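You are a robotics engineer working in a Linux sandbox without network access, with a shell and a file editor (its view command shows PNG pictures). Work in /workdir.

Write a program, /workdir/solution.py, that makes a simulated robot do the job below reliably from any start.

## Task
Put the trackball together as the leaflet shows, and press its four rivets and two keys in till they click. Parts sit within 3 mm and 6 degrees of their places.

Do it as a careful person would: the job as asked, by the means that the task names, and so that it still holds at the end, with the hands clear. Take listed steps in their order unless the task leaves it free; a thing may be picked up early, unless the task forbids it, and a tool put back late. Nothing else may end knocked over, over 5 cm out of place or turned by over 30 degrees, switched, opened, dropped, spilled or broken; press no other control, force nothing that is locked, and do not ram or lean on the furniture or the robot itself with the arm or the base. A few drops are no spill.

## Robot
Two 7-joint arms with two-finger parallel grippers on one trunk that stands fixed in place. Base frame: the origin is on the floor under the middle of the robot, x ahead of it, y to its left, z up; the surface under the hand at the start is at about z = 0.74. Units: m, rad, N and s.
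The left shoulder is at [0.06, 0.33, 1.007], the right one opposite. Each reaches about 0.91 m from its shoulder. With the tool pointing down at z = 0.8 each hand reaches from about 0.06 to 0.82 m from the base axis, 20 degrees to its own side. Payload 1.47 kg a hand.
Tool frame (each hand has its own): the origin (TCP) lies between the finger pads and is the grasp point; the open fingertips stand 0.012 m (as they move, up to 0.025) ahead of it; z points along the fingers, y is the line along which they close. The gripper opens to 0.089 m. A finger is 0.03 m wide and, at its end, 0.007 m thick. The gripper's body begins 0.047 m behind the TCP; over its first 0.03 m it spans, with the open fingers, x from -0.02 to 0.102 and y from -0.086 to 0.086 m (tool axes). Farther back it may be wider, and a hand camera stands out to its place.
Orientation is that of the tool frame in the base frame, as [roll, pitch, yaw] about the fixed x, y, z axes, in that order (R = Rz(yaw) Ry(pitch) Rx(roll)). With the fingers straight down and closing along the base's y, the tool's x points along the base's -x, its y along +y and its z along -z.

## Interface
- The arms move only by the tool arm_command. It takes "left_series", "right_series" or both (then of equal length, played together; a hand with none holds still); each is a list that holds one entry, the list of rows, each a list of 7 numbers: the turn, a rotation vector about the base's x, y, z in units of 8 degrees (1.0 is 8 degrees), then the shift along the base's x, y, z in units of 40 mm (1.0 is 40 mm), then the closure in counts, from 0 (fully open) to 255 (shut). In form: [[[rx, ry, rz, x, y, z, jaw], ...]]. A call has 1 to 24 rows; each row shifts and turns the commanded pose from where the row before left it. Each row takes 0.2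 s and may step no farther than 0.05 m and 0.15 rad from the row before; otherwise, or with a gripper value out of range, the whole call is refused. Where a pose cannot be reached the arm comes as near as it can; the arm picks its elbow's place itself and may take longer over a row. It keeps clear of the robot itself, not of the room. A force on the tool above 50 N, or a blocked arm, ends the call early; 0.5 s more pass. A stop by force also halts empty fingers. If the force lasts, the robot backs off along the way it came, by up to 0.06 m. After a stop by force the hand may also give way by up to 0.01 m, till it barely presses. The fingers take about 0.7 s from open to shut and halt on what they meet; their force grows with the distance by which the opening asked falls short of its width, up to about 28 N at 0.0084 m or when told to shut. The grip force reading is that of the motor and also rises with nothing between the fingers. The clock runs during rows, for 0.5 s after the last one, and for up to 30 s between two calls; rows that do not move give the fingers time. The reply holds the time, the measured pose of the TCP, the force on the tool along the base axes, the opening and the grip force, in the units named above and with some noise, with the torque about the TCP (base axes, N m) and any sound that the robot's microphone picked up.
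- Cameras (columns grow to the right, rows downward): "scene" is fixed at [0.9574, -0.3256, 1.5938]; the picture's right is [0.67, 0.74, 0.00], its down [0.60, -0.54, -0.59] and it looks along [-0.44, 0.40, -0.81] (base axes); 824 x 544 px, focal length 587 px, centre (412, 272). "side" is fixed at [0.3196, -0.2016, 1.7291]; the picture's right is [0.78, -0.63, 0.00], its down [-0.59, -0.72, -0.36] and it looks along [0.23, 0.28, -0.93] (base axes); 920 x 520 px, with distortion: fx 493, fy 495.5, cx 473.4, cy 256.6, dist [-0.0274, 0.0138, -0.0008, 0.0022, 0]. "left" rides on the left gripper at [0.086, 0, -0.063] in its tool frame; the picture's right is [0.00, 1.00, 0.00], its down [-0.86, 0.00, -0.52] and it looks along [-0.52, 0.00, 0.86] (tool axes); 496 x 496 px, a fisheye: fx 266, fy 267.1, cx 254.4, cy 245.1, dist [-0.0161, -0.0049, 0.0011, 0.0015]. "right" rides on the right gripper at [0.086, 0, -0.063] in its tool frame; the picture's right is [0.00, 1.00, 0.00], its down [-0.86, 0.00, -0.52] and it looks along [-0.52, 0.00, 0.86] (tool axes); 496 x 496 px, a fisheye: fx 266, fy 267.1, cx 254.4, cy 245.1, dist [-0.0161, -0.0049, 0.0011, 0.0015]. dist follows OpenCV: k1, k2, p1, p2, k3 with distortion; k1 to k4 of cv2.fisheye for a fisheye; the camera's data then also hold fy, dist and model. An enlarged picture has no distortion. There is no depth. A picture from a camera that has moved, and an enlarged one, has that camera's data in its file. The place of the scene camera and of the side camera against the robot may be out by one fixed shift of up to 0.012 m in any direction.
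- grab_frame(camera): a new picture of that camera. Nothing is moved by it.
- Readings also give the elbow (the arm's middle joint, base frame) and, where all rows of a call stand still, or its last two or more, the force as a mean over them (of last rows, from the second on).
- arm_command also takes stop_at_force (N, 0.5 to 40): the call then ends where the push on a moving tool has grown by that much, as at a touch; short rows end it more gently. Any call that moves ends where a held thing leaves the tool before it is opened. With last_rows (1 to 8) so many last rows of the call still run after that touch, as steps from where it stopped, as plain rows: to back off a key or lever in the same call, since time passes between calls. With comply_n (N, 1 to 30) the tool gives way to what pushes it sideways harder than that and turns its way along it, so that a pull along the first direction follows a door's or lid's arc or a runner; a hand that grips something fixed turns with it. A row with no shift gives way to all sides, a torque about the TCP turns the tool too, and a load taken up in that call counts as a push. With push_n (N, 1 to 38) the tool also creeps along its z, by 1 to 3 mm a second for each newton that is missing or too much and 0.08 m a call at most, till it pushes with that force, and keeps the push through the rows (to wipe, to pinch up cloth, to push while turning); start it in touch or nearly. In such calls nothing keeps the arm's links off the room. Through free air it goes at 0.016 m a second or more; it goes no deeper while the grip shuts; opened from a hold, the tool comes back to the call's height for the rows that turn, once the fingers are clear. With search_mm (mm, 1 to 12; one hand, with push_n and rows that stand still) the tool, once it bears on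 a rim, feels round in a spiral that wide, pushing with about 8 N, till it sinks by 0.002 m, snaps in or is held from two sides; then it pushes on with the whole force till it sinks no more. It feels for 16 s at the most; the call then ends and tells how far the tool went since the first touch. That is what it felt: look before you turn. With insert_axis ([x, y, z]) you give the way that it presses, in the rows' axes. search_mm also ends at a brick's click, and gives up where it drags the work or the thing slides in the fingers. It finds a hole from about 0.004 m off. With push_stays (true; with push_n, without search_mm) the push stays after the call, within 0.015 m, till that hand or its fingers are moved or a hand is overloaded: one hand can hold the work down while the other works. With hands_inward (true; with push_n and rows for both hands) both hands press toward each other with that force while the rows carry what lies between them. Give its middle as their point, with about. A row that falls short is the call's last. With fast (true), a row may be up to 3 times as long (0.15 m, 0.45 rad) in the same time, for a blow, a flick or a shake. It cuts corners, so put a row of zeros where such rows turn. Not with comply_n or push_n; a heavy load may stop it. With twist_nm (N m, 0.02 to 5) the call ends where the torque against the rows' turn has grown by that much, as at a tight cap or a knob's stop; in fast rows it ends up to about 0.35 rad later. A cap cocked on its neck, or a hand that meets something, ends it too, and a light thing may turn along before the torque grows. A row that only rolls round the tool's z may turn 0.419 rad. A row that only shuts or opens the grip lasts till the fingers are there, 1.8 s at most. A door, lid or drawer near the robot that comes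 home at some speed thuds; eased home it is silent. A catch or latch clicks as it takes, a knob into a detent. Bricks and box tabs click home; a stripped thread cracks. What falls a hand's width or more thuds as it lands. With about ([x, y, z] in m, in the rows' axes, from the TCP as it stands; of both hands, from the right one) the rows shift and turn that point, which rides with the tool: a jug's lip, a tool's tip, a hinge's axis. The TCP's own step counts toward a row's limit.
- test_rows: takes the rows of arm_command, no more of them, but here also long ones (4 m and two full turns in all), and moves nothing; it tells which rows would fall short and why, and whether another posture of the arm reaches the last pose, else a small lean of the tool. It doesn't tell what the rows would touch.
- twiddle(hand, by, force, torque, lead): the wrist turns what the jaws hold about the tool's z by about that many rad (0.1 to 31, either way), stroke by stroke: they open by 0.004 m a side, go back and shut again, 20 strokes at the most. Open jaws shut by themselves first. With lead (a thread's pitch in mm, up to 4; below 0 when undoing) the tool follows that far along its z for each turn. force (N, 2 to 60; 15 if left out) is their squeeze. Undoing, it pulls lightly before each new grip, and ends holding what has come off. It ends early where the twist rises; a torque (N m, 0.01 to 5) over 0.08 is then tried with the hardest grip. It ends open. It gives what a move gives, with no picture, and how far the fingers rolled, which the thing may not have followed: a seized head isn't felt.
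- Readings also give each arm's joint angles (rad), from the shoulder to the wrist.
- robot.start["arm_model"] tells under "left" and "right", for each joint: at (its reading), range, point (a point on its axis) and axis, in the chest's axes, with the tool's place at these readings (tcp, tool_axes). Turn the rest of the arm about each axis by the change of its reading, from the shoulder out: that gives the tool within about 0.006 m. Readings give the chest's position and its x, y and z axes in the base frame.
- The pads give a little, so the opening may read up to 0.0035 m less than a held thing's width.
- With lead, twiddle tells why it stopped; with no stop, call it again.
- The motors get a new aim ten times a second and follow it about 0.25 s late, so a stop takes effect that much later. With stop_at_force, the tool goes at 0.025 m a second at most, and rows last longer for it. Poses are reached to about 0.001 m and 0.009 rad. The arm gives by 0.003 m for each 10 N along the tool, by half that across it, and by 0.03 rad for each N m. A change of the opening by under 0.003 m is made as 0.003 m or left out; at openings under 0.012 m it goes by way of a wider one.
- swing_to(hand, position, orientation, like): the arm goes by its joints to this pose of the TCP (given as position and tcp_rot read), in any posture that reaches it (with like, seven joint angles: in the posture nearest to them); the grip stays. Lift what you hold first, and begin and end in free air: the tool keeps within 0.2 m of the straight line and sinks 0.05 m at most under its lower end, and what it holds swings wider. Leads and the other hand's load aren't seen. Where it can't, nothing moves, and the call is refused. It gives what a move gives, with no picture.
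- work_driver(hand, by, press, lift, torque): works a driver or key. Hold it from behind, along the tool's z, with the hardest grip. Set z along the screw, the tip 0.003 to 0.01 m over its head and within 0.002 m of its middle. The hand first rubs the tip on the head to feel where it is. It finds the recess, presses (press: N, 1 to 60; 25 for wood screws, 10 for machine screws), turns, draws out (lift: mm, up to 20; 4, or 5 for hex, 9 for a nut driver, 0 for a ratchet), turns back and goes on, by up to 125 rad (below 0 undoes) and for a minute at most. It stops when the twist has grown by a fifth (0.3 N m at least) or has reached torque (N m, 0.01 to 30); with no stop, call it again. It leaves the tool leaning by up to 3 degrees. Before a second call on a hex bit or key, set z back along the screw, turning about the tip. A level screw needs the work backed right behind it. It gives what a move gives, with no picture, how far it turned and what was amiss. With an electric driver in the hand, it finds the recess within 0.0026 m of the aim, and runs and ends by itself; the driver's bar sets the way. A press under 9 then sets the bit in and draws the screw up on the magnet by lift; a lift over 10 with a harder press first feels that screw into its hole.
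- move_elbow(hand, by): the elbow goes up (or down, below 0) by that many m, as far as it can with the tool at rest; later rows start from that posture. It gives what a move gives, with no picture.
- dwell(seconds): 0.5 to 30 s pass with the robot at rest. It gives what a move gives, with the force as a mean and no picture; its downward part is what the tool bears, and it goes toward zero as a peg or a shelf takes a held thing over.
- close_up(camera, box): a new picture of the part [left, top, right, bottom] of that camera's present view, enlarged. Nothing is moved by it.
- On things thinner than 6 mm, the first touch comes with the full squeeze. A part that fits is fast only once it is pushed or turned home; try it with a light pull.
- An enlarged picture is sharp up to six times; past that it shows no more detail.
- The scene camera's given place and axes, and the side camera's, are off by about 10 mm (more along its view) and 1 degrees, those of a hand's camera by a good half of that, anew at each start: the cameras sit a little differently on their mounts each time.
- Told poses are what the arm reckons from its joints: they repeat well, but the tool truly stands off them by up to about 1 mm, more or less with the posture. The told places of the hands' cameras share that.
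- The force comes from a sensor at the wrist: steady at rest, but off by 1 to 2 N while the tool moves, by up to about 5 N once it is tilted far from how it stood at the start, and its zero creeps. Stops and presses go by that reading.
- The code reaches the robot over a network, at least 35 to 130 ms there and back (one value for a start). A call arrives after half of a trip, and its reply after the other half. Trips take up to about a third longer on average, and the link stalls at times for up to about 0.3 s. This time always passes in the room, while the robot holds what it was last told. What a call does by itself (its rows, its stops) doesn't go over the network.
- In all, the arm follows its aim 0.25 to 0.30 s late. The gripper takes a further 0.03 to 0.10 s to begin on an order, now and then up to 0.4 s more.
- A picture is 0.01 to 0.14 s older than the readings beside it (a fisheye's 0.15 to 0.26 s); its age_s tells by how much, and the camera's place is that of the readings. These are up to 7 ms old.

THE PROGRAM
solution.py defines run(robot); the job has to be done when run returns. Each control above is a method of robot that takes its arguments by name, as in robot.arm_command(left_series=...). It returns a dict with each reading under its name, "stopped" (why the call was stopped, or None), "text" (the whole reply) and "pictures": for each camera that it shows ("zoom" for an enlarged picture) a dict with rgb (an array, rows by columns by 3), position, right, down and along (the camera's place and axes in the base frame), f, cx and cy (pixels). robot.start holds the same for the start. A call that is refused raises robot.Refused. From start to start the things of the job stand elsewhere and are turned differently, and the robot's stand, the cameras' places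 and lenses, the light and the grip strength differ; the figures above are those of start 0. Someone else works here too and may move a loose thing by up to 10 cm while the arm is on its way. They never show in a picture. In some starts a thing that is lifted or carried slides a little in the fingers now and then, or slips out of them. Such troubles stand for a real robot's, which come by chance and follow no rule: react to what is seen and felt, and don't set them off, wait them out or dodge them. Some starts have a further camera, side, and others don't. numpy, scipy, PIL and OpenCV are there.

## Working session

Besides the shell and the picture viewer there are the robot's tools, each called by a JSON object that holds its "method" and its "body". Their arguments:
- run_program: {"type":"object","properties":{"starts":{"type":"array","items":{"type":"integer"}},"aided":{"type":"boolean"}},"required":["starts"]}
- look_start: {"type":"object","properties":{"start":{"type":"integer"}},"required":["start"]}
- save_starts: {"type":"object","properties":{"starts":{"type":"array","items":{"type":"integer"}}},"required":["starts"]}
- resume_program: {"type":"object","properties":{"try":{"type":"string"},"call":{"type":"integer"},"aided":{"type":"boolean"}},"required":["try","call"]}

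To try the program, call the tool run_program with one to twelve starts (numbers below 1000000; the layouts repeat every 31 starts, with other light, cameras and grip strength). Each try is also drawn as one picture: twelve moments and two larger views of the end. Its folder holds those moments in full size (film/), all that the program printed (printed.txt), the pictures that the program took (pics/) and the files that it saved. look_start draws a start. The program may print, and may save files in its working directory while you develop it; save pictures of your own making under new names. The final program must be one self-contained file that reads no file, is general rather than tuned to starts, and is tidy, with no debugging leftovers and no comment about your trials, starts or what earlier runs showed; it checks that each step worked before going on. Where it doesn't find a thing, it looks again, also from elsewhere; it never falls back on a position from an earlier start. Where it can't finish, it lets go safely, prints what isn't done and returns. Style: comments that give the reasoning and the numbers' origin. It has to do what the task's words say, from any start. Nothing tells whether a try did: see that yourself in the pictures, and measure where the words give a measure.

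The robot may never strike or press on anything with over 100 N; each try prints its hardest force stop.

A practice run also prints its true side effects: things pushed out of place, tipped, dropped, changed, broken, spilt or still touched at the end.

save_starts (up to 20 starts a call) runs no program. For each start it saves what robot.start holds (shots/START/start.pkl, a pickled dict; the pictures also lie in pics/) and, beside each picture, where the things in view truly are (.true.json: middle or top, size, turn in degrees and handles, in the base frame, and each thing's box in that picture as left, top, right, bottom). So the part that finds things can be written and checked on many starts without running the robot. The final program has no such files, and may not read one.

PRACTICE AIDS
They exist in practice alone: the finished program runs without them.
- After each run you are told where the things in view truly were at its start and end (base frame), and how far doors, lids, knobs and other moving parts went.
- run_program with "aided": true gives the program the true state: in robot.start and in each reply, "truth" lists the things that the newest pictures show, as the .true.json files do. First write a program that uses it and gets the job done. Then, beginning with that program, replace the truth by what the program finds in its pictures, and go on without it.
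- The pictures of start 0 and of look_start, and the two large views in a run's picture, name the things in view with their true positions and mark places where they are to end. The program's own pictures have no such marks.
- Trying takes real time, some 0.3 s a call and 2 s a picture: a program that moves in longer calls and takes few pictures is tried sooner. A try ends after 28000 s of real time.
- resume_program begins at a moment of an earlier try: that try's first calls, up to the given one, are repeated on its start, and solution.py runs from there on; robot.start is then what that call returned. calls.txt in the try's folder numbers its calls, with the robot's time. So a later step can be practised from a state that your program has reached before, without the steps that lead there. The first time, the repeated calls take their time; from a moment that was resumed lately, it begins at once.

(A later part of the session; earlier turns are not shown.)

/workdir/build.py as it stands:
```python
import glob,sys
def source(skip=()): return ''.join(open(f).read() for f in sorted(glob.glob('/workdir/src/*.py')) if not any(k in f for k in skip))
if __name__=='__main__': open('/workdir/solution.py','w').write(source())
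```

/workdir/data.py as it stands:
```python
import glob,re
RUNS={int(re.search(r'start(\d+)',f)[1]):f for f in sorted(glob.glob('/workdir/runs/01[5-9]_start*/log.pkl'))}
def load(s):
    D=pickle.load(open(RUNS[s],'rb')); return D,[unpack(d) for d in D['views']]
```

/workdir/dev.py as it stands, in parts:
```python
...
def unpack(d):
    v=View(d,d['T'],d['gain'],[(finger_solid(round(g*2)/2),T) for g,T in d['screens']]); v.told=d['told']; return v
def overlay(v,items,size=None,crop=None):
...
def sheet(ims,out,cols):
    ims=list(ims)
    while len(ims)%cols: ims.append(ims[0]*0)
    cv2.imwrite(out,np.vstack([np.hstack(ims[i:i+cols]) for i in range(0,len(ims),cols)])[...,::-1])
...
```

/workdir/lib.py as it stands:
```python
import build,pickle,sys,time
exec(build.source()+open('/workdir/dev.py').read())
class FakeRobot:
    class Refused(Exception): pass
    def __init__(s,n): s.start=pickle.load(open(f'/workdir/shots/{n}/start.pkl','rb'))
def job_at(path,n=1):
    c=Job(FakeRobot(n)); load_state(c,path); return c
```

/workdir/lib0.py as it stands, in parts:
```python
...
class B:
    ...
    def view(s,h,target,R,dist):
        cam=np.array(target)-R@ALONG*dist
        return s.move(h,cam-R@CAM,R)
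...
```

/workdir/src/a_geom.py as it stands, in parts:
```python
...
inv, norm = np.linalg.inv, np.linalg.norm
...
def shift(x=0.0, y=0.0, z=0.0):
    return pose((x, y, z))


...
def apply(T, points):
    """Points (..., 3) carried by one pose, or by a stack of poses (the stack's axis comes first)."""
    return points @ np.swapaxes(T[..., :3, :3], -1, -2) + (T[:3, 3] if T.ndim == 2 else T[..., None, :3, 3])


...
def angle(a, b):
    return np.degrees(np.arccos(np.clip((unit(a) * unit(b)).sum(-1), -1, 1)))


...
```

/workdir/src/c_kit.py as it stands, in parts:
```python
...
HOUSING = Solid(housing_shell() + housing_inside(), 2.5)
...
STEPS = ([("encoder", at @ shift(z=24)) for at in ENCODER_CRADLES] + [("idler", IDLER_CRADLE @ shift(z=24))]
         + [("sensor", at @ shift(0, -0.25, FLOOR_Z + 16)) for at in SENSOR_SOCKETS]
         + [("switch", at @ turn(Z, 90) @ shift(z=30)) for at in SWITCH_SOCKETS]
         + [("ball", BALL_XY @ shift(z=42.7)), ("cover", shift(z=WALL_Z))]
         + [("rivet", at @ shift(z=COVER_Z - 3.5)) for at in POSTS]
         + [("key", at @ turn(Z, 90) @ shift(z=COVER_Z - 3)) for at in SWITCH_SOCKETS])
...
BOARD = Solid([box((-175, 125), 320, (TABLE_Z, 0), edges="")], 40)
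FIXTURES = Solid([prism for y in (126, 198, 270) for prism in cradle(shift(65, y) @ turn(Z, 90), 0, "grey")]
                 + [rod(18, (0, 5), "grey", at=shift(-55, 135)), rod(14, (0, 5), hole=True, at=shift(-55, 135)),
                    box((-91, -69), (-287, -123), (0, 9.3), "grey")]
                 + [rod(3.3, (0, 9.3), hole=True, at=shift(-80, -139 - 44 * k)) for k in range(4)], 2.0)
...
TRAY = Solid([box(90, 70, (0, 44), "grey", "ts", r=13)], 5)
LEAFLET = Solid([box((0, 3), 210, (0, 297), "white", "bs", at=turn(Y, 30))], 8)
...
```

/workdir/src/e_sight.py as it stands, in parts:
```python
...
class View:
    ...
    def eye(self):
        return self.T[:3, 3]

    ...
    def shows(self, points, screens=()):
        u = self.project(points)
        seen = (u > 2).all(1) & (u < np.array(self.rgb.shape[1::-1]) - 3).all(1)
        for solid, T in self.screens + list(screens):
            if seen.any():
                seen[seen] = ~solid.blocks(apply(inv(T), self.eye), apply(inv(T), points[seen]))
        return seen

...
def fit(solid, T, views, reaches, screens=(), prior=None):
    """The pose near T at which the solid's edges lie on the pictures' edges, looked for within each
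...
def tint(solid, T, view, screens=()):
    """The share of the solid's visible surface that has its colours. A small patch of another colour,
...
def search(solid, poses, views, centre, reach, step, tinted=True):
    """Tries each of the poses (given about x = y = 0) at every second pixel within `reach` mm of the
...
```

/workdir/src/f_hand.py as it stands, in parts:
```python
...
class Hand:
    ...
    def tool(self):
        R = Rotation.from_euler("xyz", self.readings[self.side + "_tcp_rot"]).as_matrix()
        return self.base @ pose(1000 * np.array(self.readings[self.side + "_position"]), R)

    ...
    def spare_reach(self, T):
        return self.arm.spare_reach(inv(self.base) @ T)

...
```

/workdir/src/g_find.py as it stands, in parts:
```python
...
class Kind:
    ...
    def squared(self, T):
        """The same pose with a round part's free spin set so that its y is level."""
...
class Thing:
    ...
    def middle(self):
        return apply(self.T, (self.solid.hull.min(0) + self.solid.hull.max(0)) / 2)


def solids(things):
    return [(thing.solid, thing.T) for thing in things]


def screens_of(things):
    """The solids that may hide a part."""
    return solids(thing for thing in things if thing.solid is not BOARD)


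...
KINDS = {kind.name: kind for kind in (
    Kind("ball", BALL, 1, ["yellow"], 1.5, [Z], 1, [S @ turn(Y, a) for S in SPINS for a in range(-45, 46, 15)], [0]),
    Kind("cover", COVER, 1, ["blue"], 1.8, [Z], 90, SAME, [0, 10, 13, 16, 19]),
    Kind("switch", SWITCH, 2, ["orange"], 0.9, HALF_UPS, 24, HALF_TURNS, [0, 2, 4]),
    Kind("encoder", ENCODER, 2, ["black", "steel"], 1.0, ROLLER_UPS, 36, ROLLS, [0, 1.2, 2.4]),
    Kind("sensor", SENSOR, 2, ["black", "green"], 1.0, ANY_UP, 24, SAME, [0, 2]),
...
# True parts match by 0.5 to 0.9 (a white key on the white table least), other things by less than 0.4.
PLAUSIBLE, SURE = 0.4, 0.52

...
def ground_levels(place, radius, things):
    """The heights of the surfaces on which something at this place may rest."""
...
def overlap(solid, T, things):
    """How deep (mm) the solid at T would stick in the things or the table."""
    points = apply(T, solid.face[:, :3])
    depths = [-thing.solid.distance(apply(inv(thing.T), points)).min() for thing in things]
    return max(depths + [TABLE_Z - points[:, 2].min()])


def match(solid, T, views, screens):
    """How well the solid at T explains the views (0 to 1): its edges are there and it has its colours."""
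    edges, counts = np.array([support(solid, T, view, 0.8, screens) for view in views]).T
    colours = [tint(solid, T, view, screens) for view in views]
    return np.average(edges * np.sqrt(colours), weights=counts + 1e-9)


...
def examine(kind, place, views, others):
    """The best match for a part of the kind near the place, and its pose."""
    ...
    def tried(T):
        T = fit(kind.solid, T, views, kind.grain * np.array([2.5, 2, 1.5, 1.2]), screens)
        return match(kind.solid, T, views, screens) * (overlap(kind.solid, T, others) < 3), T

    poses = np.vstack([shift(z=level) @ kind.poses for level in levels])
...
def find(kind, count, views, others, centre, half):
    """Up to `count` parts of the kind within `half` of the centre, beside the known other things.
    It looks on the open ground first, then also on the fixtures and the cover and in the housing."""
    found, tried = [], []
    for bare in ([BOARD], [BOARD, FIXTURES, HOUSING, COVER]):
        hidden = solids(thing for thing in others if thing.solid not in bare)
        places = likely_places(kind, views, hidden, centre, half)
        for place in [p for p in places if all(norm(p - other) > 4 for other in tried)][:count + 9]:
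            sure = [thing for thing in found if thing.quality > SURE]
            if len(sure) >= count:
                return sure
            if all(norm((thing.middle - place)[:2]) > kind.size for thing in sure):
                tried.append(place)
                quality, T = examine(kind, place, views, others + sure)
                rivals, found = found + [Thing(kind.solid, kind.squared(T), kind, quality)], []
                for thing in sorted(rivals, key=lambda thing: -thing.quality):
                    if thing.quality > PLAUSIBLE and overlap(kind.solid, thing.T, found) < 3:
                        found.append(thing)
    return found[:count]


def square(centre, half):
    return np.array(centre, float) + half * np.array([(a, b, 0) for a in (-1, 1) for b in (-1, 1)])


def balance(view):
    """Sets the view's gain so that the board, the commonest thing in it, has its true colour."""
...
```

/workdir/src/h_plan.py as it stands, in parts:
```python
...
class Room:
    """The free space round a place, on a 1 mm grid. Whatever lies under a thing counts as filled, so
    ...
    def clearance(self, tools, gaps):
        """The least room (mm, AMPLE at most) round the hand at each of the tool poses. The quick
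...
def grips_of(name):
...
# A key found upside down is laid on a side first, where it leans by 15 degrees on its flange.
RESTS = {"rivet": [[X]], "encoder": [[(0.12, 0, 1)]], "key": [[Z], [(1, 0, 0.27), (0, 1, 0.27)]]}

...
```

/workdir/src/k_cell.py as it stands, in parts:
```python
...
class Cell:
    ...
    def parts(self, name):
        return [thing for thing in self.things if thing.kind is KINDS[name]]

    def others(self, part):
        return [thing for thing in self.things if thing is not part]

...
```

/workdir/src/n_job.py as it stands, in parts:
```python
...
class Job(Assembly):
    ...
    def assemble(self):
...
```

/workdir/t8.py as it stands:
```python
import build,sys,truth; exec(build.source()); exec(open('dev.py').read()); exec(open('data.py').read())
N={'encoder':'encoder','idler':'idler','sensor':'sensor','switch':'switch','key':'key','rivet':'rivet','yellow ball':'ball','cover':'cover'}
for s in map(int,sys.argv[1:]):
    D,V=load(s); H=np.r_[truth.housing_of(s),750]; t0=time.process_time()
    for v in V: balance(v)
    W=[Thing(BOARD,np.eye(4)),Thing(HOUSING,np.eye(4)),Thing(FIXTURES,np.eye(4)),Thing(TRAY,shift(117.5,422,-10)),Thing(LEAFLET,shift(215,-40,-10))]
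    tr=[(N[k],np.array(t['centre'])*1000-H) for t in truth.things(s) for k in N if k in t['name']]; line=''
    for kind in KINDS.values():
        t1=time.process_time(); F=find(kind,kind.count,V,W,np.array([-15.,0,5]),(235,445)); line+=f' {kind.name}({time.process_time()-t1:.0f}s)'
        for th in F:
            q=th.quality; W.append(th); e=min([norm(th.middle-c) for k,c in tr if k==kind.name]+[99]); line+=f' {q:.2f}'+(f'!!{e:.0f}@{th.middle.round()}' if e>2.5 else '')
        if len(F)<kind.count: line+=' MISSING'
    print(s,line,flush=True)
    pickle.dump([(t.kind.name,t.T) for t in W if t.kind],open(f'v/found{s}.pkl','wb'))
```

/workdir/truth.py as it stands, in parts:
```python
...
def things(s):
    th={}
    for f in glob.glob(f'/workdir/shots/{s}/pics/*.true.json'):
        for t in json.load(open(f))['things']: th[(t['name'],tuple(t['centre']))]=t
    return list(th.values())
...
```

{"method": "run_program", "body": {"starts": [0,27,28,29,30]}}

```text
start 0: the program ran to its end; ended at 52 s after 74 calls; force stops 0; side effects: none; picture: runs/024_start0/film.png
truly, at the start (base frame, m): encoder roller middle [0.609, 0.23, 0.76], turned 129.0 degrees; encoder roller middle [0.496, 0.08, 0.76], turned 46.0 degrees; idler roller middle [0.402, 0.176, 0.748], turned -35.0 degrees; optical sensor middle [0.552, 0.308, 0.766], turned 116.0 degrees; optical sensor middle [0.488, 0.296, 0.766], turned -100.0 degrees; click switch middle [0.408, -0.046, 0.75], turned 105.0 degrees; click switch middle [0.765, 0.273, 0.75], turned -31.0 degrees; yellow ball middle [0.628, 0.115, 0.779], turned 12.0 degrees; trackball cover middle [0.639, -0.18, 0.766], turned 6.0 degrees; push rivet middle [0.505, -0.12, 0.757], turned -86.0 degrees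; push rivet middle [0.504, -0.278, 0.757], turned -119.0 degrees; push rivet middle [0.517, -0.325, 0.757], turned -52.0 degrees; push rivet middle [0.483, -0.363, 0.745], turned -111.0 degrees; click key middle [0.602, -0.338, 0.757], turned -139.0 degrees; click key middle [0.528, -0.365, 0.75], turned 11.0 degrees; trackball housing middle [0.62, -0.01, 0.777], turned -90.0 degrees
truly, at the end (base frame, m): encoder roller middle [0.609, 0.23, 0.76], turned 129.0 degrees; encoder roller middle [0.496, 0.08, 0.76], turned 46.0 degrees; idler roller middle [0.402, 0.176, 0.748], turned -35.0 degrees; optical sensor middle [0.552, 0.308, 0.766], turned 116.0 degrees; optical sensor middle [0.488, 0.296, 0.766], turned -100.0 degrees; click switch middle [0.408, -0.046, 0.75], turned 105.0 degrees; click switch middle [0.765, 0.273, 0.75], turned -31.0 degrees; yellow ball middle [0.628, 0.115, 0.779], turned 12.0 degrees; trackball cover middle [0.639, -0.18, 0.766], turned 6.0 degrees; push rivet middle [0.505, -0.12, 0.757], turned -86.0 degrees; push rivet middle [0.504, -0.278, 0.757], turned -119.0 degrees; push rivet middle [0.517, -0.325, 0.757], turned -52.0 degrees; push rivet middle [0.483, -0.363, 0.745], turned -111.0 degrees; click key middle [0.602, -0.338, 0.757], turned -139.0 degrees; click key middle [0.528, -0.365, 0.75], turned 11.0 degrees; trackball housing middle [0.62, -0.01, 0.777], turned -90.0 degrees
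time 51.3

start 27: the program ran to its end; ended at 56 s after 75 calls; force stops 0; side effects: none; picture: runs/024_start27/film.png
truly, at the start (base frame, m): encoder roller middle [0.674, 0.375, 0.755], turned -78.0 degrees; encoder roller middle [0.541, 0.277, 0.756], turned -160.0 degrees; idler roller middle [0.539, 0.22, 0.753], turned -112.0 degrees; optical sensor middle [0.699, 0.19, 0.766], turned 179.0 degrees; optical sensor middle [0.761, 0.183, 0.757], turned 1.0 degrees; click switch middle [0.598, 0.127, 0.76], turned -118.0 degrees; click switch middle [0.565, 0.166, 0.76], turned -119.0 degrees; yellow ball middle [0.575, 0.353, 0.779], turned 93.0 degrees; trackball cover middle [0.74, -0.142, 0.766], turned 96.0 degrees; push rivet middle [0.598, -0.047, 0.757], turned 80.0 degrees; push rivet middle [0.711, -0.263, 0.757], turned 52.0 degrees; push rivet middle [0.654, -0.304, 0.745], turned 167.0 degrees; push rivet middle [0.621, -0.098, 0.757], turned 177.0 degrees; click key middle [0.585, -0.13, 0.76], turned -90.0 degrees; click key middle [0.61, -0.294, 0.75], turned -176.0 degrees
truly, at the end (base frame, m): encoder roller middle [0.674, 0.375, 0.755], turned -78.0 degrees; encoder roller middle [0.541, 0.277, 0.756], turned -160.0 degrees; idler roller middle [0.539, 0.22, 0.753], turned -112.0 degrees; optical sensor middle [0.699, 0.19, 0.766], turned 179.0 degrees; optical sensor middle [0.761, 0.183, 0.757], turned 1.0 degrees; click switch middle [0.598, 0.127, 0.76], turned -118.0 degrees; click switch middle [0.565, 0.166, 0.76], turned -119.0 degrees; yellow ball middle [0.575, 0.353, 0.779], turned 93.0 degrees; trackball cover middle [0.74, -0.142, 0.766], turned 96.0 degrees; push rivet middle [0.598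, -0.047, 0.757], turned 80.0 degrees; push rivet middle [0.711, -0.263, 0.757], turned 52.0 degrees; push rivet middle [0.654, -0.304, 0.745], turned 167.0 degrees; push rivet middle [0.621, -0.098, 0.757], turned 177.0 degrees; click key middle [0.585, -0.13, 0.76], turned -90.0 degrees; click key middle [0.61, -0.294, 0.75], turned -176.0 degrees; trackball housing middle [0.72, 0.04, 0.777], turned -90.0 degrees
time 55.2

start 28: the program ran to its end; ended at 53 s after 74 calls; force stops 0; side effects: none; picture: runs/024_start28/film.png
truly, at the start (base frame, m): encoder roller middle [0.451, 0.244, 0.758], turned -34.0 degrees; encoder roller middle [0.818, 0.402, 0.751], turned 87.0 degrees; idler roller middle [0.46, 0.416, 0.753], turned 116.0 degrees; optical sensor middle [0.464, 0.286, 0.766], turned -8.0 degrees; optical sensor middle [0.494, 0.172, 0.766], turned -141.0 degrees; click switch middle [0.472, 0.353, 0.76], turned 79.0 degrees; click switch middle [0.547, 0.325, 0.76], turned -9.0 degrees; yellow ball middle [0.423, 0.06, 0.769], turned 45.0 degrees; trackball cover middle [0.65, -0.115, 0.766], turned -90.0 degrees; push rivet middle [0.582, -0.213, 0.757], turned -55.0 degrees; push rivet middle [0.59, -0.011, 0.757], turned 74.0 degrees; push rivet middle [0.502, -0.221, 0.757], turned -22.0 degrees; push rivet middle [0.644, -0.222, 0.757], turned -37.0 degrees; click key middle [0.523, -0.278, 0.75], turned -121.0 degrees; click key middle [0.481, -0.075, 0.76], turned -46.0 degrees; trackball housing middle [0.62, 0.09, 0.777], turned -90.0 degrees
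truly, at the end (base frame, m): encoder roller middle [0.451, 0.244, 0.758], turned -34.0 degrees; encoder roller middle [0.818, 0.402, 0.751], turned 87.0 degrees; idler roller middle [0.46, 0.416, 0.753], turned 116.0 degrees; optical sensor middle [0.464, 0.286, 0.766], turned -8.0 degrees; optical sensor middle [0.494, 0.172, 0.766], turned -141.0 degrees; click switch middle [0.472, 0.353, 0.76], turned 79.0 degrees; click switch middle [0.547, 0.325, 0.76], turned -9.0 degrees; yellow ball middle [0.423, 0.06, 0.769], turned 45.0 degrees; trackball cover middle [0.65, -0.115, 0.766], turned -90.0 degrees; push rivet middle [0.582, -0.213, 0.757], turned -55.0 degrees; push rivet middle [0.59, -0.011, 0.757], turned 74.0 degrees; push rivet middle [0.502, -0.221, 0.757], turned -22.0 degrees; push rivet middle [0.644, -0.222, 0.757], turned -37.0 degrees; click key middle [0.523, -0.278, 0.75], turned -121.0 degrees; click key middle [0.481, -0.075, 0.76], turned -46.0 degrees; trackball housing middle [0.62, 0.09, 0.777], turned -90.0 degrees
time 51.9

start 29: the program ran to its end; ended at 53 s after 75 calls; force stops 0; side effects: none; picture: runs/024_start29/film.png
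truly, at the start (base frame, m): encoder roller middle [0.849, 0.119, 0.755], turned -151.0 degrees; encoder roller middle [0.775, 0.25, 0.76], turned -16.0 degrees; idler roller middle [0.851, -0.024, 0.753], turned -46.0 degrees; optical sensor middle [0.601, 0.278, 0.756], turned 176.0 degrees; optical sensor middle [0.755, 0.201, 0.766], turned 136.0 degrees; click switch middle [0.633, 0.169, 0.76], turned 20.0 degrees; click switch middle [0.613, 0.078, 0.76], turned 61.0 degrees; yellow ball middle [0.591, -0.027, 0.779], turned 51.0 degrees; trackball cover middle [0.741, -0.299, 0.766], turned 92.0 degrees; push rivet middle [0.586, -0.401, 0.746], turned 9.0 degrees; push rivet middle [0.608, -0.188, 0.757], turned 105.0 degrees; push rivet middle [0.673, -0.174, 0.757], turned 5.0 degrees; push rivet middle [0.659, -0.406, 0.745], turned 116.0 degrees; click key middle [0.585, -0.23, 0.76], turned -90.0 degrees; click key middle [0.689, -0.418, 0.75], turned 55.0 degrees; trackball kit board middle [0.695, -0.06, 0.752], turned -90.0 degrees
truly, at the end (base frame, m): encoder roller middle [0.849, 0.119, 0.755], turned -151.0 degrees; encoder roller middle [0.775, 0.25, 0.76], turned -16.0 degrees; idler roller middle [0.851, -0.024, 0.753], turned -46.0 degrees; optical sensor middle [0.601, 0.278, 0.756], turned 176.0 degrees; optical sensor middle [0.755, 0.201, 0.766], turned 136.0 degrees; click switch middle [0.633, 0.169, 0.76], turned 20.0 degrees; click switch middle [0.613, 0.078, 0.76], turned 61.0 degrees; yellow ball middle [0.591, -0.027, 0.779], turned 51.0 degrees; trackball cover middle [0.741, -0.299, 0.766], turned 92.0 degrees; push rivet middle [0.586, -0.401, 0.746], turned 9.0 degrees; push rivet middle [0.608, -0.188, 0.757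], turned 105.0 degrees; push rivet middle [0.673, -0.174, 0.757], turned 5.0 degrees; push rivet middle [0.659, -0.406, 0.745], turned 116.0 degrees; click key middle [0.585, -0.23, 0.76], turned -90.0 degrees; click key middle [0.689, -0.418, 0.75], turned 55.0 degrees; trackball housing middle [0.72, -0.06, 0.777], turned -90.0 degrees
time 52.4

start 30: the program ran to its end; ended at 67 s after 76 calls; force stops 0; side effects: none; picture: runs/024_start30/film.png
truly, at the start (base frame, m): encoder roller middle [0.621, 0.271, 0.76], turned -79.0 degrees; encoder roller middle [0.485, 0.341, 0.751], turned -117.0 degrees; idler roller middle [0.723, 0.099, 0.758], turned -170.0 degrees; optical sensor middle [0.718, -0.044, 0.766], turned 13.0 degrees; optical sensor middle [0.743, 0.136, 0.766], turned 6.0 degrees; click switch middle [0.689, 0.32, 0.746], turned 180.0 degrees; click switch middle [0.765, 0.039, 0.746], turned -29.0 degrees; yellow ball middle [0.766, 0.267, 0.769], turned 160.0 degrees; trackball cover middle [0.665, -0.251, 0.766], turned -174.0 degrees; push rivet middle [0.548, -0.364, 0.746], turned 37.0 degrees; push rivet middle [0.503, -0.322, 0.757], turned -65.0 degrees; push rivet middle [0.676, -0.118, 0.757], turned -10.0 degrees; push rivet middle [0.705, -0.148, 0.757], turned -67.0 degrees; click key middle [0.48, -0.214, 0.76], turned -87.0 degrees; click key middle [0.503, -0.109, 0.76], turned -31.0 degrees; trackball kit board middle [0.595, -0.01, 0.752], turned -90.0 degrees
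truly, at the end (base frame, m): encoder roller middle [0.621, 0.271, 0.76], turned -79.0 degrees; encoder roller middle [0.485, 0.341, 0.751], turned -117.0 degrees; idler roller middle [0.723, 0.099, 0.758], turned -170.0 degrees; optical sensor middle [0.718, -0.044, 0.766], turned 13.0 degrees; optical sensor middle [0.743, 0.136, 0.766], turned 6.0 degrees; click switch middle [0.689, 0.32, 0.746], turned 180.0 degrees; click switch middle [0.765, 0.039, 0.746], turned -29.0 degrees; yellow ball middle [0.766, 0.267, 0.769], turned 160.0 degrees; trackball cover middle [0.665, -0.251, 0.766], turned -174.0 degrees; push rivet middle [0.548, -0.364, 0.746], turned 37.0 degrees; push rivet middle [0.503, -0.322, 0.757], turned -65.0 degrees; push rivet middle [0.676, -0.118, 0.757], turned -10.0 degrees; push rivet middle [0.705, -0.148, 0.757], turned -67.0 degrees; click key middle [0.48, -0.214, 0.76], turned -87.0 degrees; click key middle [0.503, -0.109, 0.76], turned -31.0 degrees; trackball housing middle [0.62, -0.01, 0.777], turned -90.0 degrees
time 65.3
```

```bash
cd /workdir && sed -i "s#glob.glob('/workdir/runs/01\[5-9\]_start\*/log.pkl')#glob.glob('/workdir/runs/01[5-6]_start*/log.pkl')+glob.glob('/workdir/runs/02[34]_start*/log.pkl')#" data.py && cat data.py && (python3 t8.py 14 15 16 17 18 19 20 21 0 > /tmp/a.txt & python3 t8.py 23 24 25 26 27 28 29 30 > /tmp/b.txt; wait); cat /tmp/a.txt /tmp/b.txt | sed 's/([0-9]*s)//g'
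```

```text
import glob,re
RUNS={int(re.search(r'start(\d+)',f)[1]):f for f in sorted(glob.glob('/workdir/runs/01[5-6]_start*/log.pkl')+glob.glob('/workdir/runs/02[34]_start*/log.pkl'))}
def load(s):
    D=pickle.load(open(RUNS[s],'rb')); return D,[unpack(d) for d in D['views']]
14  ball 0.76 cover 0.82 switch 0.83 0.67 encoder 0.74 0.72 sensor 0.76 0.72 rivet 0.81 0.78 0.77 0.75 idler 0.62 key 0.67 0.66
15  ball 0.73 cover 0.85 switch 0.69 0.69 encoder 0.68 0.67 sensor 0.81 0.55 rivet 0.82 0.81 0.79 0.79 idler 0.62 key 0.72 0.67
16  ball 0.89 cover 0.86 switch 0.69 0.67 encoder 0.72 0.70 sensor 0.72 0.72 rivet 0.82 0.82 0.81 0.78 idler 0.68 key 0.68 0.68
17  ball 0.85 cover 0.88 switch 0.77 0.73 encoder 0.76 0.74 sensor 0.78 0.72 rivet 0.87 0.86 0.84 0.73 idler 0.74 key 0.73 0.70
18  ball 0.83 cover 0.87 switch 0.80 0.72 encoder 0.78 0.65 sensor 0.78 0.58 rivet 0.82 0.82 0.82 0.80 idler 0.68 key 0.70 0.70
19  ball 0.82 cover 0.85 switch 0.73 0.69 encoder 0.75 0.72 sensor 0.79 0.75 rivet 0.78 0.77 0.77 0.73 idler 0.67 key 0.65 0.60
20  ball 0.82 cover 0.84 switch 0.73 0.69 encoder 0.76 0.75 sensor 0.80 0.78 rivet 0.77 0.76 0.73 0.65 idler 0.65 key 0.66 0.65
21  ball 0.76 cover 0.85 switch 0.74 0.69 encoder 0.75 0.74 sensor 0.79 0.76 rivet 0.81 0.79 0.77 0.77 idler 0.75 key 0.65 0.58
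0  ball 0.80 cover 0.83 switch 0.78 0.76 encoder 0.72 0.71 sensor 0.76 0.73 rivet 0.83 0.83 0.82 0.79 idler 0.74 key 0.61 0.60
23  ball 0.84 cover 0.87 switch 0.80 0.80 encoder 0.78 0.72 sensor 0.71 0.70 rivet 0.82 0.81 0.81 0.78 idler 0.73 key 0.67 0.60
24  ball 0.75 cover 0.88 switch 0.65 0.65 encoder 0.71 0.68 sensor 0.72 0.69 rivet 0.87 0.86 0.84 0.83 idler 0.65 key 0.70 0.70
25  ball 0.78 cover 0.87 switch 0.75 0.72 encoder 0.77 0.77 sensor 0.77 0.77 rivet 0.85 0.83 0.80 0.67!!99@[-177.   38.    3.] idler 0.74 key 0.70 0.70
26  ball 0.86 cover 0.88 switch 0.76 0.70 encoder 0.74 0.73 sensor 0.78 0.67 rivet 0.85 0.84 0.84 0.83 idler 0.75 key 0.70 0.65
27  ball 0.81 cover 0.88 switch 0.75 0.73 encoder 0.81 0.76 sensor 0.81 0.72 rivet 0.83 0.82 0.81 0.79 idler 0.70 key 0.67 0.61
28  ball 0.89 cover 0.86 switch 0.74 0.71 encoder 0.73 0.72 sensor 0.81 0.79 rivet 0.81 0.80 0.80 0.78 idler 0.76 key 0.67 0.61
29  ball 0.77 cover 0.89 switch 0.70 0.68 encoder 0.74 0.70 sensor 0.74 0.72 rivet 0.84 0.84 0.82 0.80 idler 0.68 key 0.68 0.61
30  ball 0.84 cover 0.89 switch 0.80 0.51 encoder 0.76 0.74 sensor 0.77 0.73 rivet 0.86 0.83 0.78 0.78 idler 0.69 key 0.68 0.67
```

```bash
cd /workdir && cat >> lib.py <<'E'
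exec(open('/workdir/data.py').read())
def job_of(s,views=False):
    D=pickle.load(open(RUNS[s],'rb'))
    class Rb: start=D['start']; Refused=FakeRobot.Refused
    c=Job(Rb())
    for h,(b,m) in zip(c.hands,D['cal']): h.base,h.mount=b,m
    c.things=[Thing(x,np.eye(4)) for x in (HOUSING,BOARD,FIXTURES)]+[Thing(TRAY,shift(117.5,422,-10)),Thing(LEAFLET,shift(200,-40,-10))]
    c.things+=[Thing(KINDS[k].solid,KINDS[k].squared(T),KINDS[k],.7) for k,T in pickle.load(open(f'/workdir/v/found{s}.pkl','rb'))]
    if views:
        c.views=[unpack(d) for d in D['views']]
        for v in c.views: balance(v)
    return c
E
cat > t13.py <<'E'
from lib import *
ims=[]
for s,name,k in ((25,'rivet',3),(30,'switch',1),(15,'sensor',1),(18,'sensor',1)):
    c=job_of(s,True); p=c.parts(name)[k]
    vs=sorted([v for v in c.views if v.shows(p.middle[None]).all()],key=lambda v:norm(v.eye-p.middle))[:4]
    ims+=[overlay(v,[(p.solid,p.T)],250,(p.middle,35)) for v in vs]+[np.zeros((250,250,3),'u1')]*(4-len(vs))
sheet(ims,'v/m0.png',4)
E
python3 t13.py
```

```text
(no output)
```

View /workdir/v/m0.png

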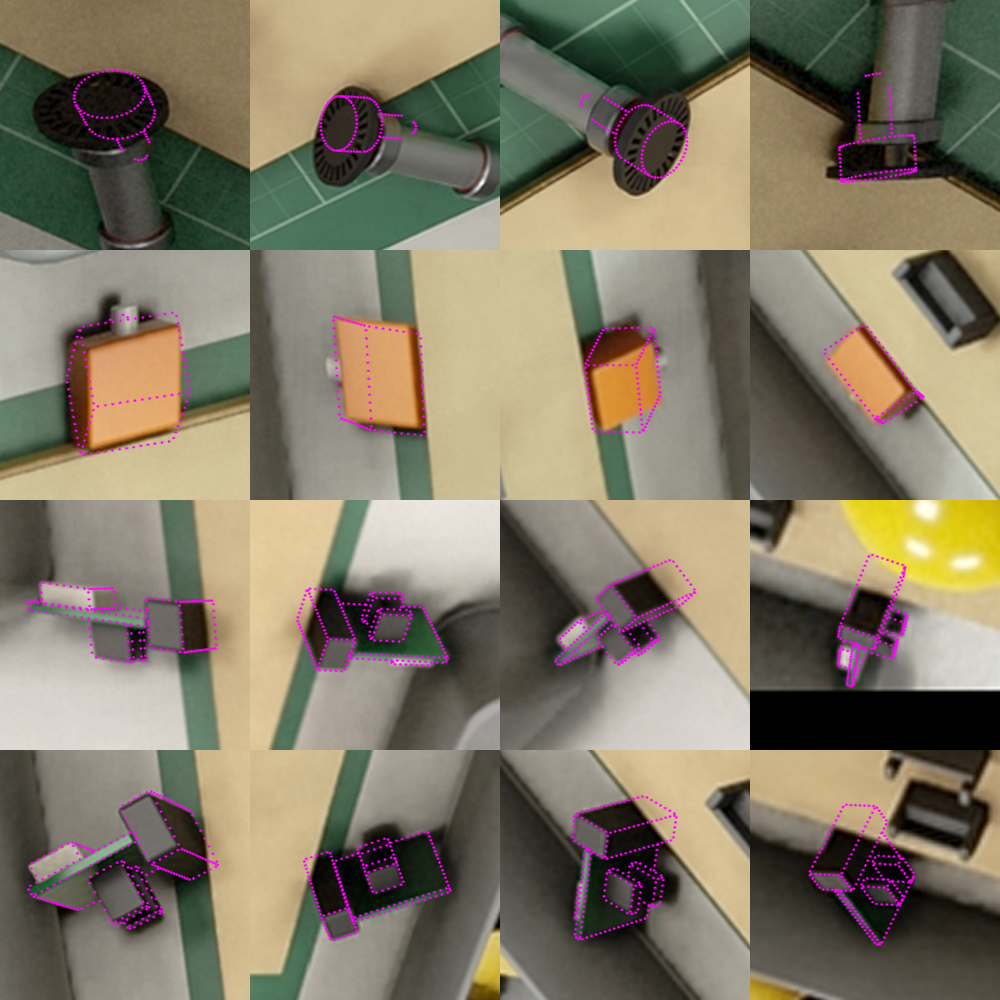

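```bash
cd /workdir
python3 - <<'E'
s=open('src/g_find.py').read()
s=s.replace('''    """The solids that may hide a part."""
    return solids(thing for thing in things if thing.solid is not BOARD)
''','''    """The solids that may hide a part. The board is sunk a little, or it would hide the lower edges of what lies on it."""
    return [(solid, shift(z=-2) @ T if solid is BOARD else T) for solid, T in solids(things)]
''')
s=s.replace('''        return match(kind.solid, T, views, screens) * (overlap(kind.solid, T, others) < 3), T
''','''        # What is mostly hidden in every view could be anything.
        shown = max(view.shows(apply(T, kind.solid.face[::7, :3]), screens).mean() for view in views)
        return match(kind.solid, T, views, screens) * (overlap(kind.solid, T, others) < 3) * min(shown / 0.7, 1), T
''')
open('src/g_find.py','w').write(s)
E
(python3 t8.py 25 15 18 > /tmp/a.txt & python3 t8.py 30 6 22 > /tmp/b.txt; wait); cat /tmp/a.txt /tmp/b.txt | sed 's/([0-9]*s)//g'
```

```text
25  ball 0.78 cover 0.87 switch 0.75 0.72 encoder 0.77 0.77 sensor 0.77 0.77 rivet 0.85 0.83 0.80 0.77 idler 0.74 key 0.70 0.70
15  ball 0.73 cover 0.85 switch 0.69 0.69 encoder 0.68 0.67 sensor 0.81 0.61 rivet 0.82 0.81 0.79 0.79 idler 0.62 key 0.72 0.67
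18  ball 0.83 cover 0.87 switch 0.80 0.72 encoder 0.78 0.65 sensor 0.78 0.64 rivet 0.82 0.82 0.82 0.80 idler 0.68 key 0.70 0.70
30  ball 0.84 cover 0.89 switch 0.80 0.51 encoder 0.76 0.74 sensor 0.77 0.73 rivet 0.86 0.83 0.78 0.78 idler 0.69 key 0.68 0.67
6  ball 0.78 cover 0.87 switch 0.75 0.71 encoder 0.82 0.68 sensor 0.79 0.79 rivet 0.84 0.83 0.82 0.81 idler 0.72 key 0.68 0.61
22  ball 0.72 cover 0.82 switch 0.76 0.76 encoder 0.76 0.76 sensor 0.76 0.73 rivet 0.75 0.75 0.75 0.74 idler 0.66 key 0.55 0.54
```

```bash
cd /workdir && cat > t14.py <<'E'
from lib import *
c=job_of(30,True); p=c.parts('switch')[1]; kind=p.kind; others=c.things[:5]
place=p.middle*(1,1,0); levels=ground_levels(place,min(kind.size,20),others); print(levels,p.middle)
place=place+(np.mean(levels)+.5*kind.size)*Z
probes,screens=square(place,.5*kind.size),screens_of(others)
views=sorted(c.views,key=lambda view:(-view.shows(probes,screens).sum(),norm(view.eye-place)))[:4]
poses=np.vstack([shift(z=l)@kind.poses for l in levels])
P,S=search(kind.solid,poses,views,place,6+.5*kind.size,kind.grain)
for T,s in list(zip(P,S))[:14]:
    F=fit(kind.solid,T,views,kind.grain*np.array([2.5,2,1.5,1.2]),screens)
    print(round(float(s),3),T[:3,3],T[:3,2],'->',F[:3,2],round(match(kind.solid,F,views,screens),2),[round(tint(kind.solid,F,v,screens),2) for v in views],overlap(kind.solid,F,others).round(1))
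E
python3 t14.py
```

```text
[-10.0] [ 68.85 330.07  -1.91]
0.659 [ 68.85 330.7   -4.  ] [0. 1. 0.] -> [ 0.01  1.   -0.01] 0.76 [np.float64(0.85), np.float64(0.93), np.float64(0.8), np.float64(0.84)] -0.1
0.605 [ 68.85 331.17  -0.72] [0.   0.93 0.37] -> [ 0.01  1.   -0.01] 0.76 [np.float64(0.86), np.float64(0.93), np.float64(0.8), np.float64(0.84)] -0.1
0.546 [ 68.85 327.17  -2.2 ] [ 0.   -0.93 -0.37] -> [ 0.01 -1.    0.02] 0.63 [np.float64(0.66), np.float64(0.68), np.float64(0.7), np.float64(0.63)] 3.9
0.546 [ 68.85 330.83  -1.11] [ 0.    0.71 -0.71] -> [ 0.03  0.52 -0.85] 0.52 [np.float64(0.79), np.float64(0.92), np.float64(0.85), np.float64(0.77)] 2.5
0.541 [ 68.85 327.64  -4.  ] [ 0. -1.  0.] -> [ 0.01 -1.    0.03] 0.63 [np.float64(0.66), np.float64(0.68), np.float64(0.7), np.float64(0.63)] 4.0
0.533 [ 68.75 329.25   0.89] [ 0.29  0.67 -0.68] -> [ 0.1   0.67 -0.73] 0.51 [np.float64(0.81), np.float64(0.89), np.float64(0.87), np.float64(0.97)] 0.7
0.527 [ 67.98 330.77  -0.72] [-0.14  0.99 -0.  ] -> [ 0.01  1.   -0.01] 0.76 [np.float64(0.86), np.float64(0.93), np.float64(0.8), np.float64(0.84)] -0.1
0.525 [ 67.05 329.43   0.24] [ 0.    0.37 -0.93] -> [-0.01  0.38 -0.92] 0.4 [np.float64(0.85), np.float64(0.84), np.float64(0.8), np.float64(0.63)] -1.3
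0.511 [ 69.71 330.77  -0.72] [ 0.14  0.99 -0.  ] -> [ 0.01  1.   -0.01] 0.76 [np.float64(0.86), np.float64(0.93), np.float64(0.8), np.float64(0.84)] -0.1
0.51 [ 67.77 331.16   2.19] [-0.11  0.93  0.35] -> [-0.01  0.99  0.15] 0.66 [np.float64(0.72), np.float64(0.79), np.float64(0.75), np.float64(0.62)] 1.4
0.506 [ 69.62 330.75  -0.72] [-0.12  0.99 -0.  ] -> [ 0.01  1.   -0.01] 0.76 [np.float64(0.86), np.float64(0.93), np.float64(0.8), np.float64(0.84)] -0.1
0.503 [ 66.82 331.38  -0.72] [-0.24  0.9   0.37] -> [-0.02  0.99  0.16] 0.65 [np.float64(0.72), np.float64(0.79), np.float64(0.75), np.float64(0.62)] 1.5
0.498 [ 68.85 329.37  -2.2 ] [ 0.    0.93 -0.37] -> [ 0.01  1.   -0.01] 0.76 [np.float64(0.86), np.float64(0.93), np.float64(0.8), np.float64(0.84)] -0.1
0.498 [ 68.07 330.75  -0.72] [ 0.12  0.99 -0.  ] -> [ 0.01  1.   -0.01] 0.76 [np.float64(0.85), np.float64(0.93), np.float64(0.8), np.float64(0.84)] -0.1
```

```bash
cd /workdir && python3 - <<'E'
s=open('src/g_find.py').read()
s=s.replace('''                quality, T = examine(kind, place, views, others + sure)
''','''                quality, T = examine(kind, place, views, others + sure)
                if PLAUSIBLE < quality < GOOD:
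                    # The place was but a guess; a second search, centred on what was found, may do better.
                    again = examine(kind, Thing(kind.solid, T).middle, views, others + sure)
                    quality, T = max((quality, T), again, key=lambda result: result[0])
''').replace('PLAUSIBLE, SURE = 0.4, 0.52','PLAUSIBLE, SURE, GOOD = 0.42, 0.52, 0.68').replace('< 0.68:','< GOOD:')
open('src/g_find.py','w').write(s)
E
python3 t8.py 30
cat > sim.py <<'E'
# kinematic simulation of the job: planning only
from lib import *
class Sim(Job):
    def take(c,part,hold):
        c.log.append(f'{part.kind.name[:3]}:{hold.hand.side[0]}{hold.width:.0f}/{angle(hold.tool[:3,2],-Z):.0f}'); hold.hand.load=part; c.picks+=1; c.worst=max(c.worst,hold.cost)
    def put_in(c,hold,seat):
        p=hold.hand.load; hold.hand.load=None; p.T=seat; c.log[-1]+=f'>{angle(hold.tool[:3,2],-Z):.0f}'; return 0
    def inspect(c,*a): return 1
    def press(c,*a): pass
    def audit(c,*a): pass
    def lay_down(c,hold):
        p=hold.hand.load; hold.hand.load=None; p.T=hold.pose; c.log[-1]+='>REST'
    def look_round(c,place): raise StopIteration
    def free_hands(c): return None
def simulate(s,seed=None,first=0):
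    c=job_of(s); c.__class__=Sim; c.log=[]; c.picks=0; c.worst=0; t0=time.process_time()
    for k,(name,seat) in enumerate(STEPS[:first]):
        p=[p for p in c.parts(name) if p.seat is None][0]; p.T=p.seat=seat; c.done[k]=p
    try: c.assemble()
    except StopIteration: pass
    ok=len(c.done)==15
    print(s,'OK' if ok else 'FAIL',c.picks,f'{time.process_time()-t0:.0f}s',' '.join(c.log),'' if ok else [(p.kind.name,p.middle.round().tolist(),p.T[:3,2].round(2).tolist()) for p in c.parts(STEPS[min(set(range(15))-set(c.done))][0]) if p.seat is None],flush=True)
    return c
if __name__=='__main__':
    for s in sys.argv[2:]: simulate(int(s),first=int(sys.argv[1]))
E
python3 - <<'E'
s=open('/workdir/src/h_plan.py').read()
s=s.replace('''RESTS = {"rivet": [[X]],''','''RESTS = {"rivet": [[(1, 0, 0.31)]],''')
open('/workdir/src/h_plan.py','w').write(s)
E
(python3 sim.py 0 0 1 2 3 4 5 > /tmp/a.txt & python3 sim.py 0 6 7 8 9 10 11 > /tmp/b.txt; wait); cat /tmp/a.txt /tmp/b.txt
```

```text
30  ball(1s) 0.84 cover(1s) 0.89 switch(4s) 0.80 0.76 encoder(5s) 0.76 0.74 sensor(4s) 0.77 0.73 rivet(3s) 0.86 0.83 0.78 0.78 idler(4s) 0.69 key(6s) 0.68 0.67
0 OK 18 27s enc:r41/7>15 enc:l41/7>0 idl:r34/0>15 sen:l22/14>15 sen:l22/15>15 swi:r12/1>0 swi:l12/15>15 bal:l57/0>0 cov:r30/20>20 riv:r14/52>20 riv:r14/20>REST riv:r14/63>10 riv:r14/9>REST riv:r14/63>10 riv:r14/18>REST riv:l14/63>10 key:r28/1>0 key:r28/22>0 
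step 12: the rivet cannot be gripped where it lies
1 FAIL 12 29s enc:l41/7>15 enc:l41/16>0 idl:r34/15>15 sen:r22/15>15 sen:l22/15>15 swi:l12/1>0 swi:l12/15>15 bal:r57/0>0 cov:r30/20>20 riv:r14/60>10 riv:r14/1>REST riv:l14/63>10 [('rivet', [-111.0, -135.0, 7.0], [0.59, -0.8, -0.0]), ('rivet', [-18.0, -115.0, 7.0], [-0.98, 0.22, -0.01])]
2 OK 16 18s enc:l41/6>15 enc:r41/17>15 idl:r34/1>15 sen:l22/30>30 sen:l22/0>0 swi:r12/2>0 swi:l12/1>0 bal:r57/0>15 cov:r55/10>10 riv:r14/62>10 riv:r14/62>10 riv:r14/59>30 riv:r14/20>REST riv:r14/13>60 key:r28/1>0 key:r28/0>0 
step 13: the rivet cannot be gripped where it lies
3 FAIL 14 33s enc:l41/7>15 enc:l41/22>15 idl:l34/0>15 sen:l22/15>15 sen:l22/14>15 swi:l12/0>0 swi:l12/0>0 bal:l57/0>0 cov:l30/30>30 riv:l14/60>30 riv:l14/19>REST riv:l14/63>10 riv:r14/22>REST riv:r14/53>20 [('rivet', [49.0, -99.0, 7.0], [0.96, -0.28, -0.04])]
step 13: the rivet cannot be gripped where it lies
4 FAIL 17 30s enc:l41/8>30 enc:l41/7>30 idl:r34/17>15 sen:l22/31>30 sen:l22/14>60 swi:l12/16>15 swi:l12/30>REST swi:r12/0>0 bal:r57/0>0 cov:r30/20>20 riv:r14/19>REST riv:r14/63>10 riv:r14/1>REST riv:l14/53>20 riv:r14/0>REST riv:r14/13>60 key:r36/9>REST [('rivet', [-76.0, -331.0, 2.0], [-0.0, 0.0, -1.0])]
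step 13: the rivet cannot be gripped where it lies
5 FAIL 13 15s enc:l41/7>30 enc:l41/23>30 idl:l34/0>15 sen:l22/30>30 sen:l22/31>30 swi:l12/0>0 swi:l12/30>30 bal:l57/15>15 cov:r30/20>20 riv:r14/59>30 riv:l14/60>30 riv:r14/19>REST riv:r14/13>60 [('rivet', [-80.0, -111.0, 7.0], [0.97, 0.25, 0.03])]
6 OK 18 25s enc:l41/8>30 enc:l41/45>15 idl:r34/0>15 sen:l22/30>30 sen:l22/15>15 swi:l12/1>0 swi:l12/16>15 bal:l57/0>15 cov:r40/20>REST cov:r30/20>20 riv:r14/4>0 riv:r14/41>30 riv:r14/8>REST riv:r14/13>60 riv:r14/1>REST riv:l14/13>60 key:r28/1>0 key:r28/14>15 
7 OK 16 16s enc:r41/7>15 enc:l41/7>30 idl:r34/30>15 sen:r22/14>15 sen:l22/15>15 swi:l12/1>0 swi:l12/0>0 bal:l57/30>15 cov:r30/20>20 riv:r14/12>60 riv:r14/12>60 riv:r14/60>30 riv:r14/20>REST riv:r14/13>60 key:r28/1>0 key:r28/0>0 
step 5: the sensor cannot be gripped where it lies
8 FAIL 4 27s enc:l41/7>0 enc:l41/49>30 idl:l34/15>0 sen:l22/16>15 [('sensor', [150.0, 223.0, -3.0], [0.95, 0.3, -0.01])]
step 13: the rivet cannot be gripped where it lies
9 FAIL 16 27s enc:l41/7>15 enc:l16/17>REST enc:l41/7>0 idl:l34/0>15 sen:l22/30>REST sen:l22/30>30 sen:l22/15>15 swi:l12/1>0 swi:l20/16>15 bal:l57/0>15 cov:r46/20>REST cov:l30/30>30 riv:r14/52>20 riv:l14/59>30 riv:r14/19>REST riv:r14/13>60 [('rivet', [2.0, -338.0, -4.0], [-0.94, 0.15, 0.32])]
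10 OK 18 21s enc:r41/9>15 enc:l41/8>30 idl:r34/30>30 sen:l22/30>30 sen:r22/45>45 swi:l12/59>30 swi:l20/30>REST swi:r12/0>0 bal:r57/0>0 cov:r30/20>20 riv:r14/63>10 riv:r14/51>20 riv:r14/1>REST riv:r14/53>20 riv:r14/19>REST riv:r14/13>60 key:r28/1>0 key:r28/1>0 
step 13: the rivet cannot be gripped where it lies
11 FAIL 14 20s enc:l41/22>15 enc:l41/17>0 idl:l34/0>15 sen:r22/15>15 sen:r22/14>15 swi:l12/1>0 swi:l12/1>0 bal:r57/15>0 cov:r30/20>20 riv:r14/59>30 riv:r14/21>REST riv:l14/63>10 riv:r14/1>REST riv:r14/63>10 [('rivet', [74.0, -109.0, 7.0], [-0.92, 0.39, 0.01])]
```

```bash
cd /workdir && cat > t15.py <<'E'
from lib import *
c=job_of(8); p=[p for p in c.parts('sensor') if p.middle[0]>140][0]; print(p.T, c.hands[0].base[:3,3])
g=grips_of('sensor'); tools=p.T@g.T; lean=angle(tools[:,:3,2],-Z); sp=c.hands[0].spare_reach(tools); room=Room(c.others(p),p.middle)
cl=room.clearance(tools,g.width); cl2=room.clearance(tools,g.width+7); cl3=room.clearance(tools,g.width+3.5)
for i in np.argsort(-sp):
    if lean[i]<75 and sp[i]>-15 and cl[i]>0: print(g.width[i],lean[i].round(),tools[i,:3,2],sp[i].round(),cl[i].round(1),cl2[i].round(1),cl3[i].round(1))
print([(t.kind.name,t.middle.round()) for t in c.things if t.kind and norm(t.middle-p.middle)<150])
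E
python3 t15.py | head -40
```

```text
[[  0.65  -0.76  -0.01 152.03]
 [  0.76   0.65   0.   263.86]
 [  0.    -0.01   1.     6.58]
 [  0.     0.     0.     1.  ]] [-569.38    9.1  -751.11]
22.0 61.0 [ 0.66 -0.56 -0.49] 202.0 0.3 0.3 0.3
22.0 46.0 [ 0.55 -0.46 -0.7 ] 194.0 4.1 2.4 3.1
22.0 46.0 [ 0.55 -0.46 -0.7 ] 193.0 0.5 -0.6 -0.5
22.0 46.0 [ 0.55 -0.46 -0.7 ] 193.0 3.2 1.6 2.3
22.0 46.0 [ 0.55 -0.46 -0.7 ] 192.0 5.0 5.0 5.0
22.0 46.0 [ 0.55 -0.46 -0.7 ] 192.0 2.6 1.1 1.7
22.0 46.0 [ 0.55 -0.46 -0.7 ] 192.0 5.0 4.7 5.0
22.0 46.0 [ 0.55 -0.46 -0.7 ] 191.0 1.5 -0.1 0.3
22.0 46.0 [ 0.55 -0.46 -0.7 ] 191.0 5.0 4.2 4.9
22.0 46.0 [ 0.55 -0.46 -0.7 ] 190.0 5.0 5.0 5.0
22.0 46.0 [ 0.55 -0.46 -0.7 ] 190.0 5.0 5.0 5.0
22.0 46.0 [ 0.55 -0.46 -0.7 ] 189.0 4.5 2.7 3.6
22.0 46.0 [ 0.55 -0.46 -0.7 ] 189.0 5.0 5.0 5.0
22.0 46.0 [ 0.55 -0.46 -0.7 ] 188.0 5.0 5.0 5.0
22.0 46.0 [ 0.55 -0.46 -0.7 ] 188.0 5.0 5.0 5.0
22.0 46.0 [ 0.55 -0.46 -0.7 ] 187.0 5.0 5.0 5.0
22.0 46.0 [ 0.55 -0.46 -0.7 ] 187.0 2.9 1.2 2.3
22.0 46.0 [ 0.55 -0.46 -0.7 ] 187.0 5.0 5.0 5.0
22.0 46.0 [ 0.55 -0.46 -0.7 ] 187.0 5.0 5.0 5.0
22.0 46.0 [ 0.55 -0.46 -0.7 ] 186.0 5.0 5.0 5.0
22.0 46.0 [ 0.55 -0.46 -0.7 ] 186.0 5.0 5.0 5.0
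22.0 46.0 [ 0.55 -0.46 -0.7 ] 186.0 5.0 5.0 5.0
22.0 46.0 [ 0.55 -0.46 -0.7 ] 185.0 5.0 5.0 5.0
22.0 46.0 [ 0.55 -0.46 -0.7 ] 185.0 5.0 5.0 5.0
22.0 46.0 [ 0.55 -0.46 -0.7 ] 185.0 5.0 5.0 5.0
22.0 46.0 [ 0.55 -0.46 -0.7 ] 184.0 5.0 5.0 5.0
22.0 46.0 [ 0.55 -0.46 -0.7 ] 184.0 5.0 5.0 5.0
22.0 46.0 [ 0.55 -0.46 -0.7 ] 184.0 5.0 5.0 5.0
22.0 46.0 [ 0.55 -0.46 -0.7 ] 184.0 1.2 1.3 1.2
22.0 46.0 [ 0.55 -0.46 -0.7 ] 183.0 5.0 5.0 5.0
22.0 46.0 [ 0.55 -0.46 -0.7 ] 182.0 4.0 4.2 4.1
22.0 46.0 [ 0.55 -0.46 -0.7 ] 182.0 5.0 5.0 5.0
22.0 46.0 [ 0.55 -0.46 -0.7 ] 181.0 5.0 5.0 5.0
22.0 46.0 [ 0.55 -0.46 -0.7 ] 181.0 5.0 5.0 5.0
22.0 31.0 [ 0.39 -0.33 -0.86] 167.0 1.7 1.9 1.8
22.0 31.0 [ 0.39 -0.33 -0.86] 166.0 5.0 5.0 5.0Traceback (most recent call last):
  File "/workdir/t15.py", line 6, in <module>
    if lean[i]<75 and sp[i]>-15 and cl[i]>0: print(g.width[i],lean[i].round(),tools[i,:3,2],sp[i].round(),cl[i].round(1),cl2[i].round(1),cl3[i].round(1))
                                             ~~~~~^^^^^^^^^^^^^^^^^^^^^^^^^^^^^^^^^^^^^^^^^^^^^^^^^^^^^^^^^^^^^^^^^^^^^^^^^^^^^^^^^^^^^^^^^^^^^^^^^^^^^^^
BrokenPipeError: [Errno 32] Broken pipe
```

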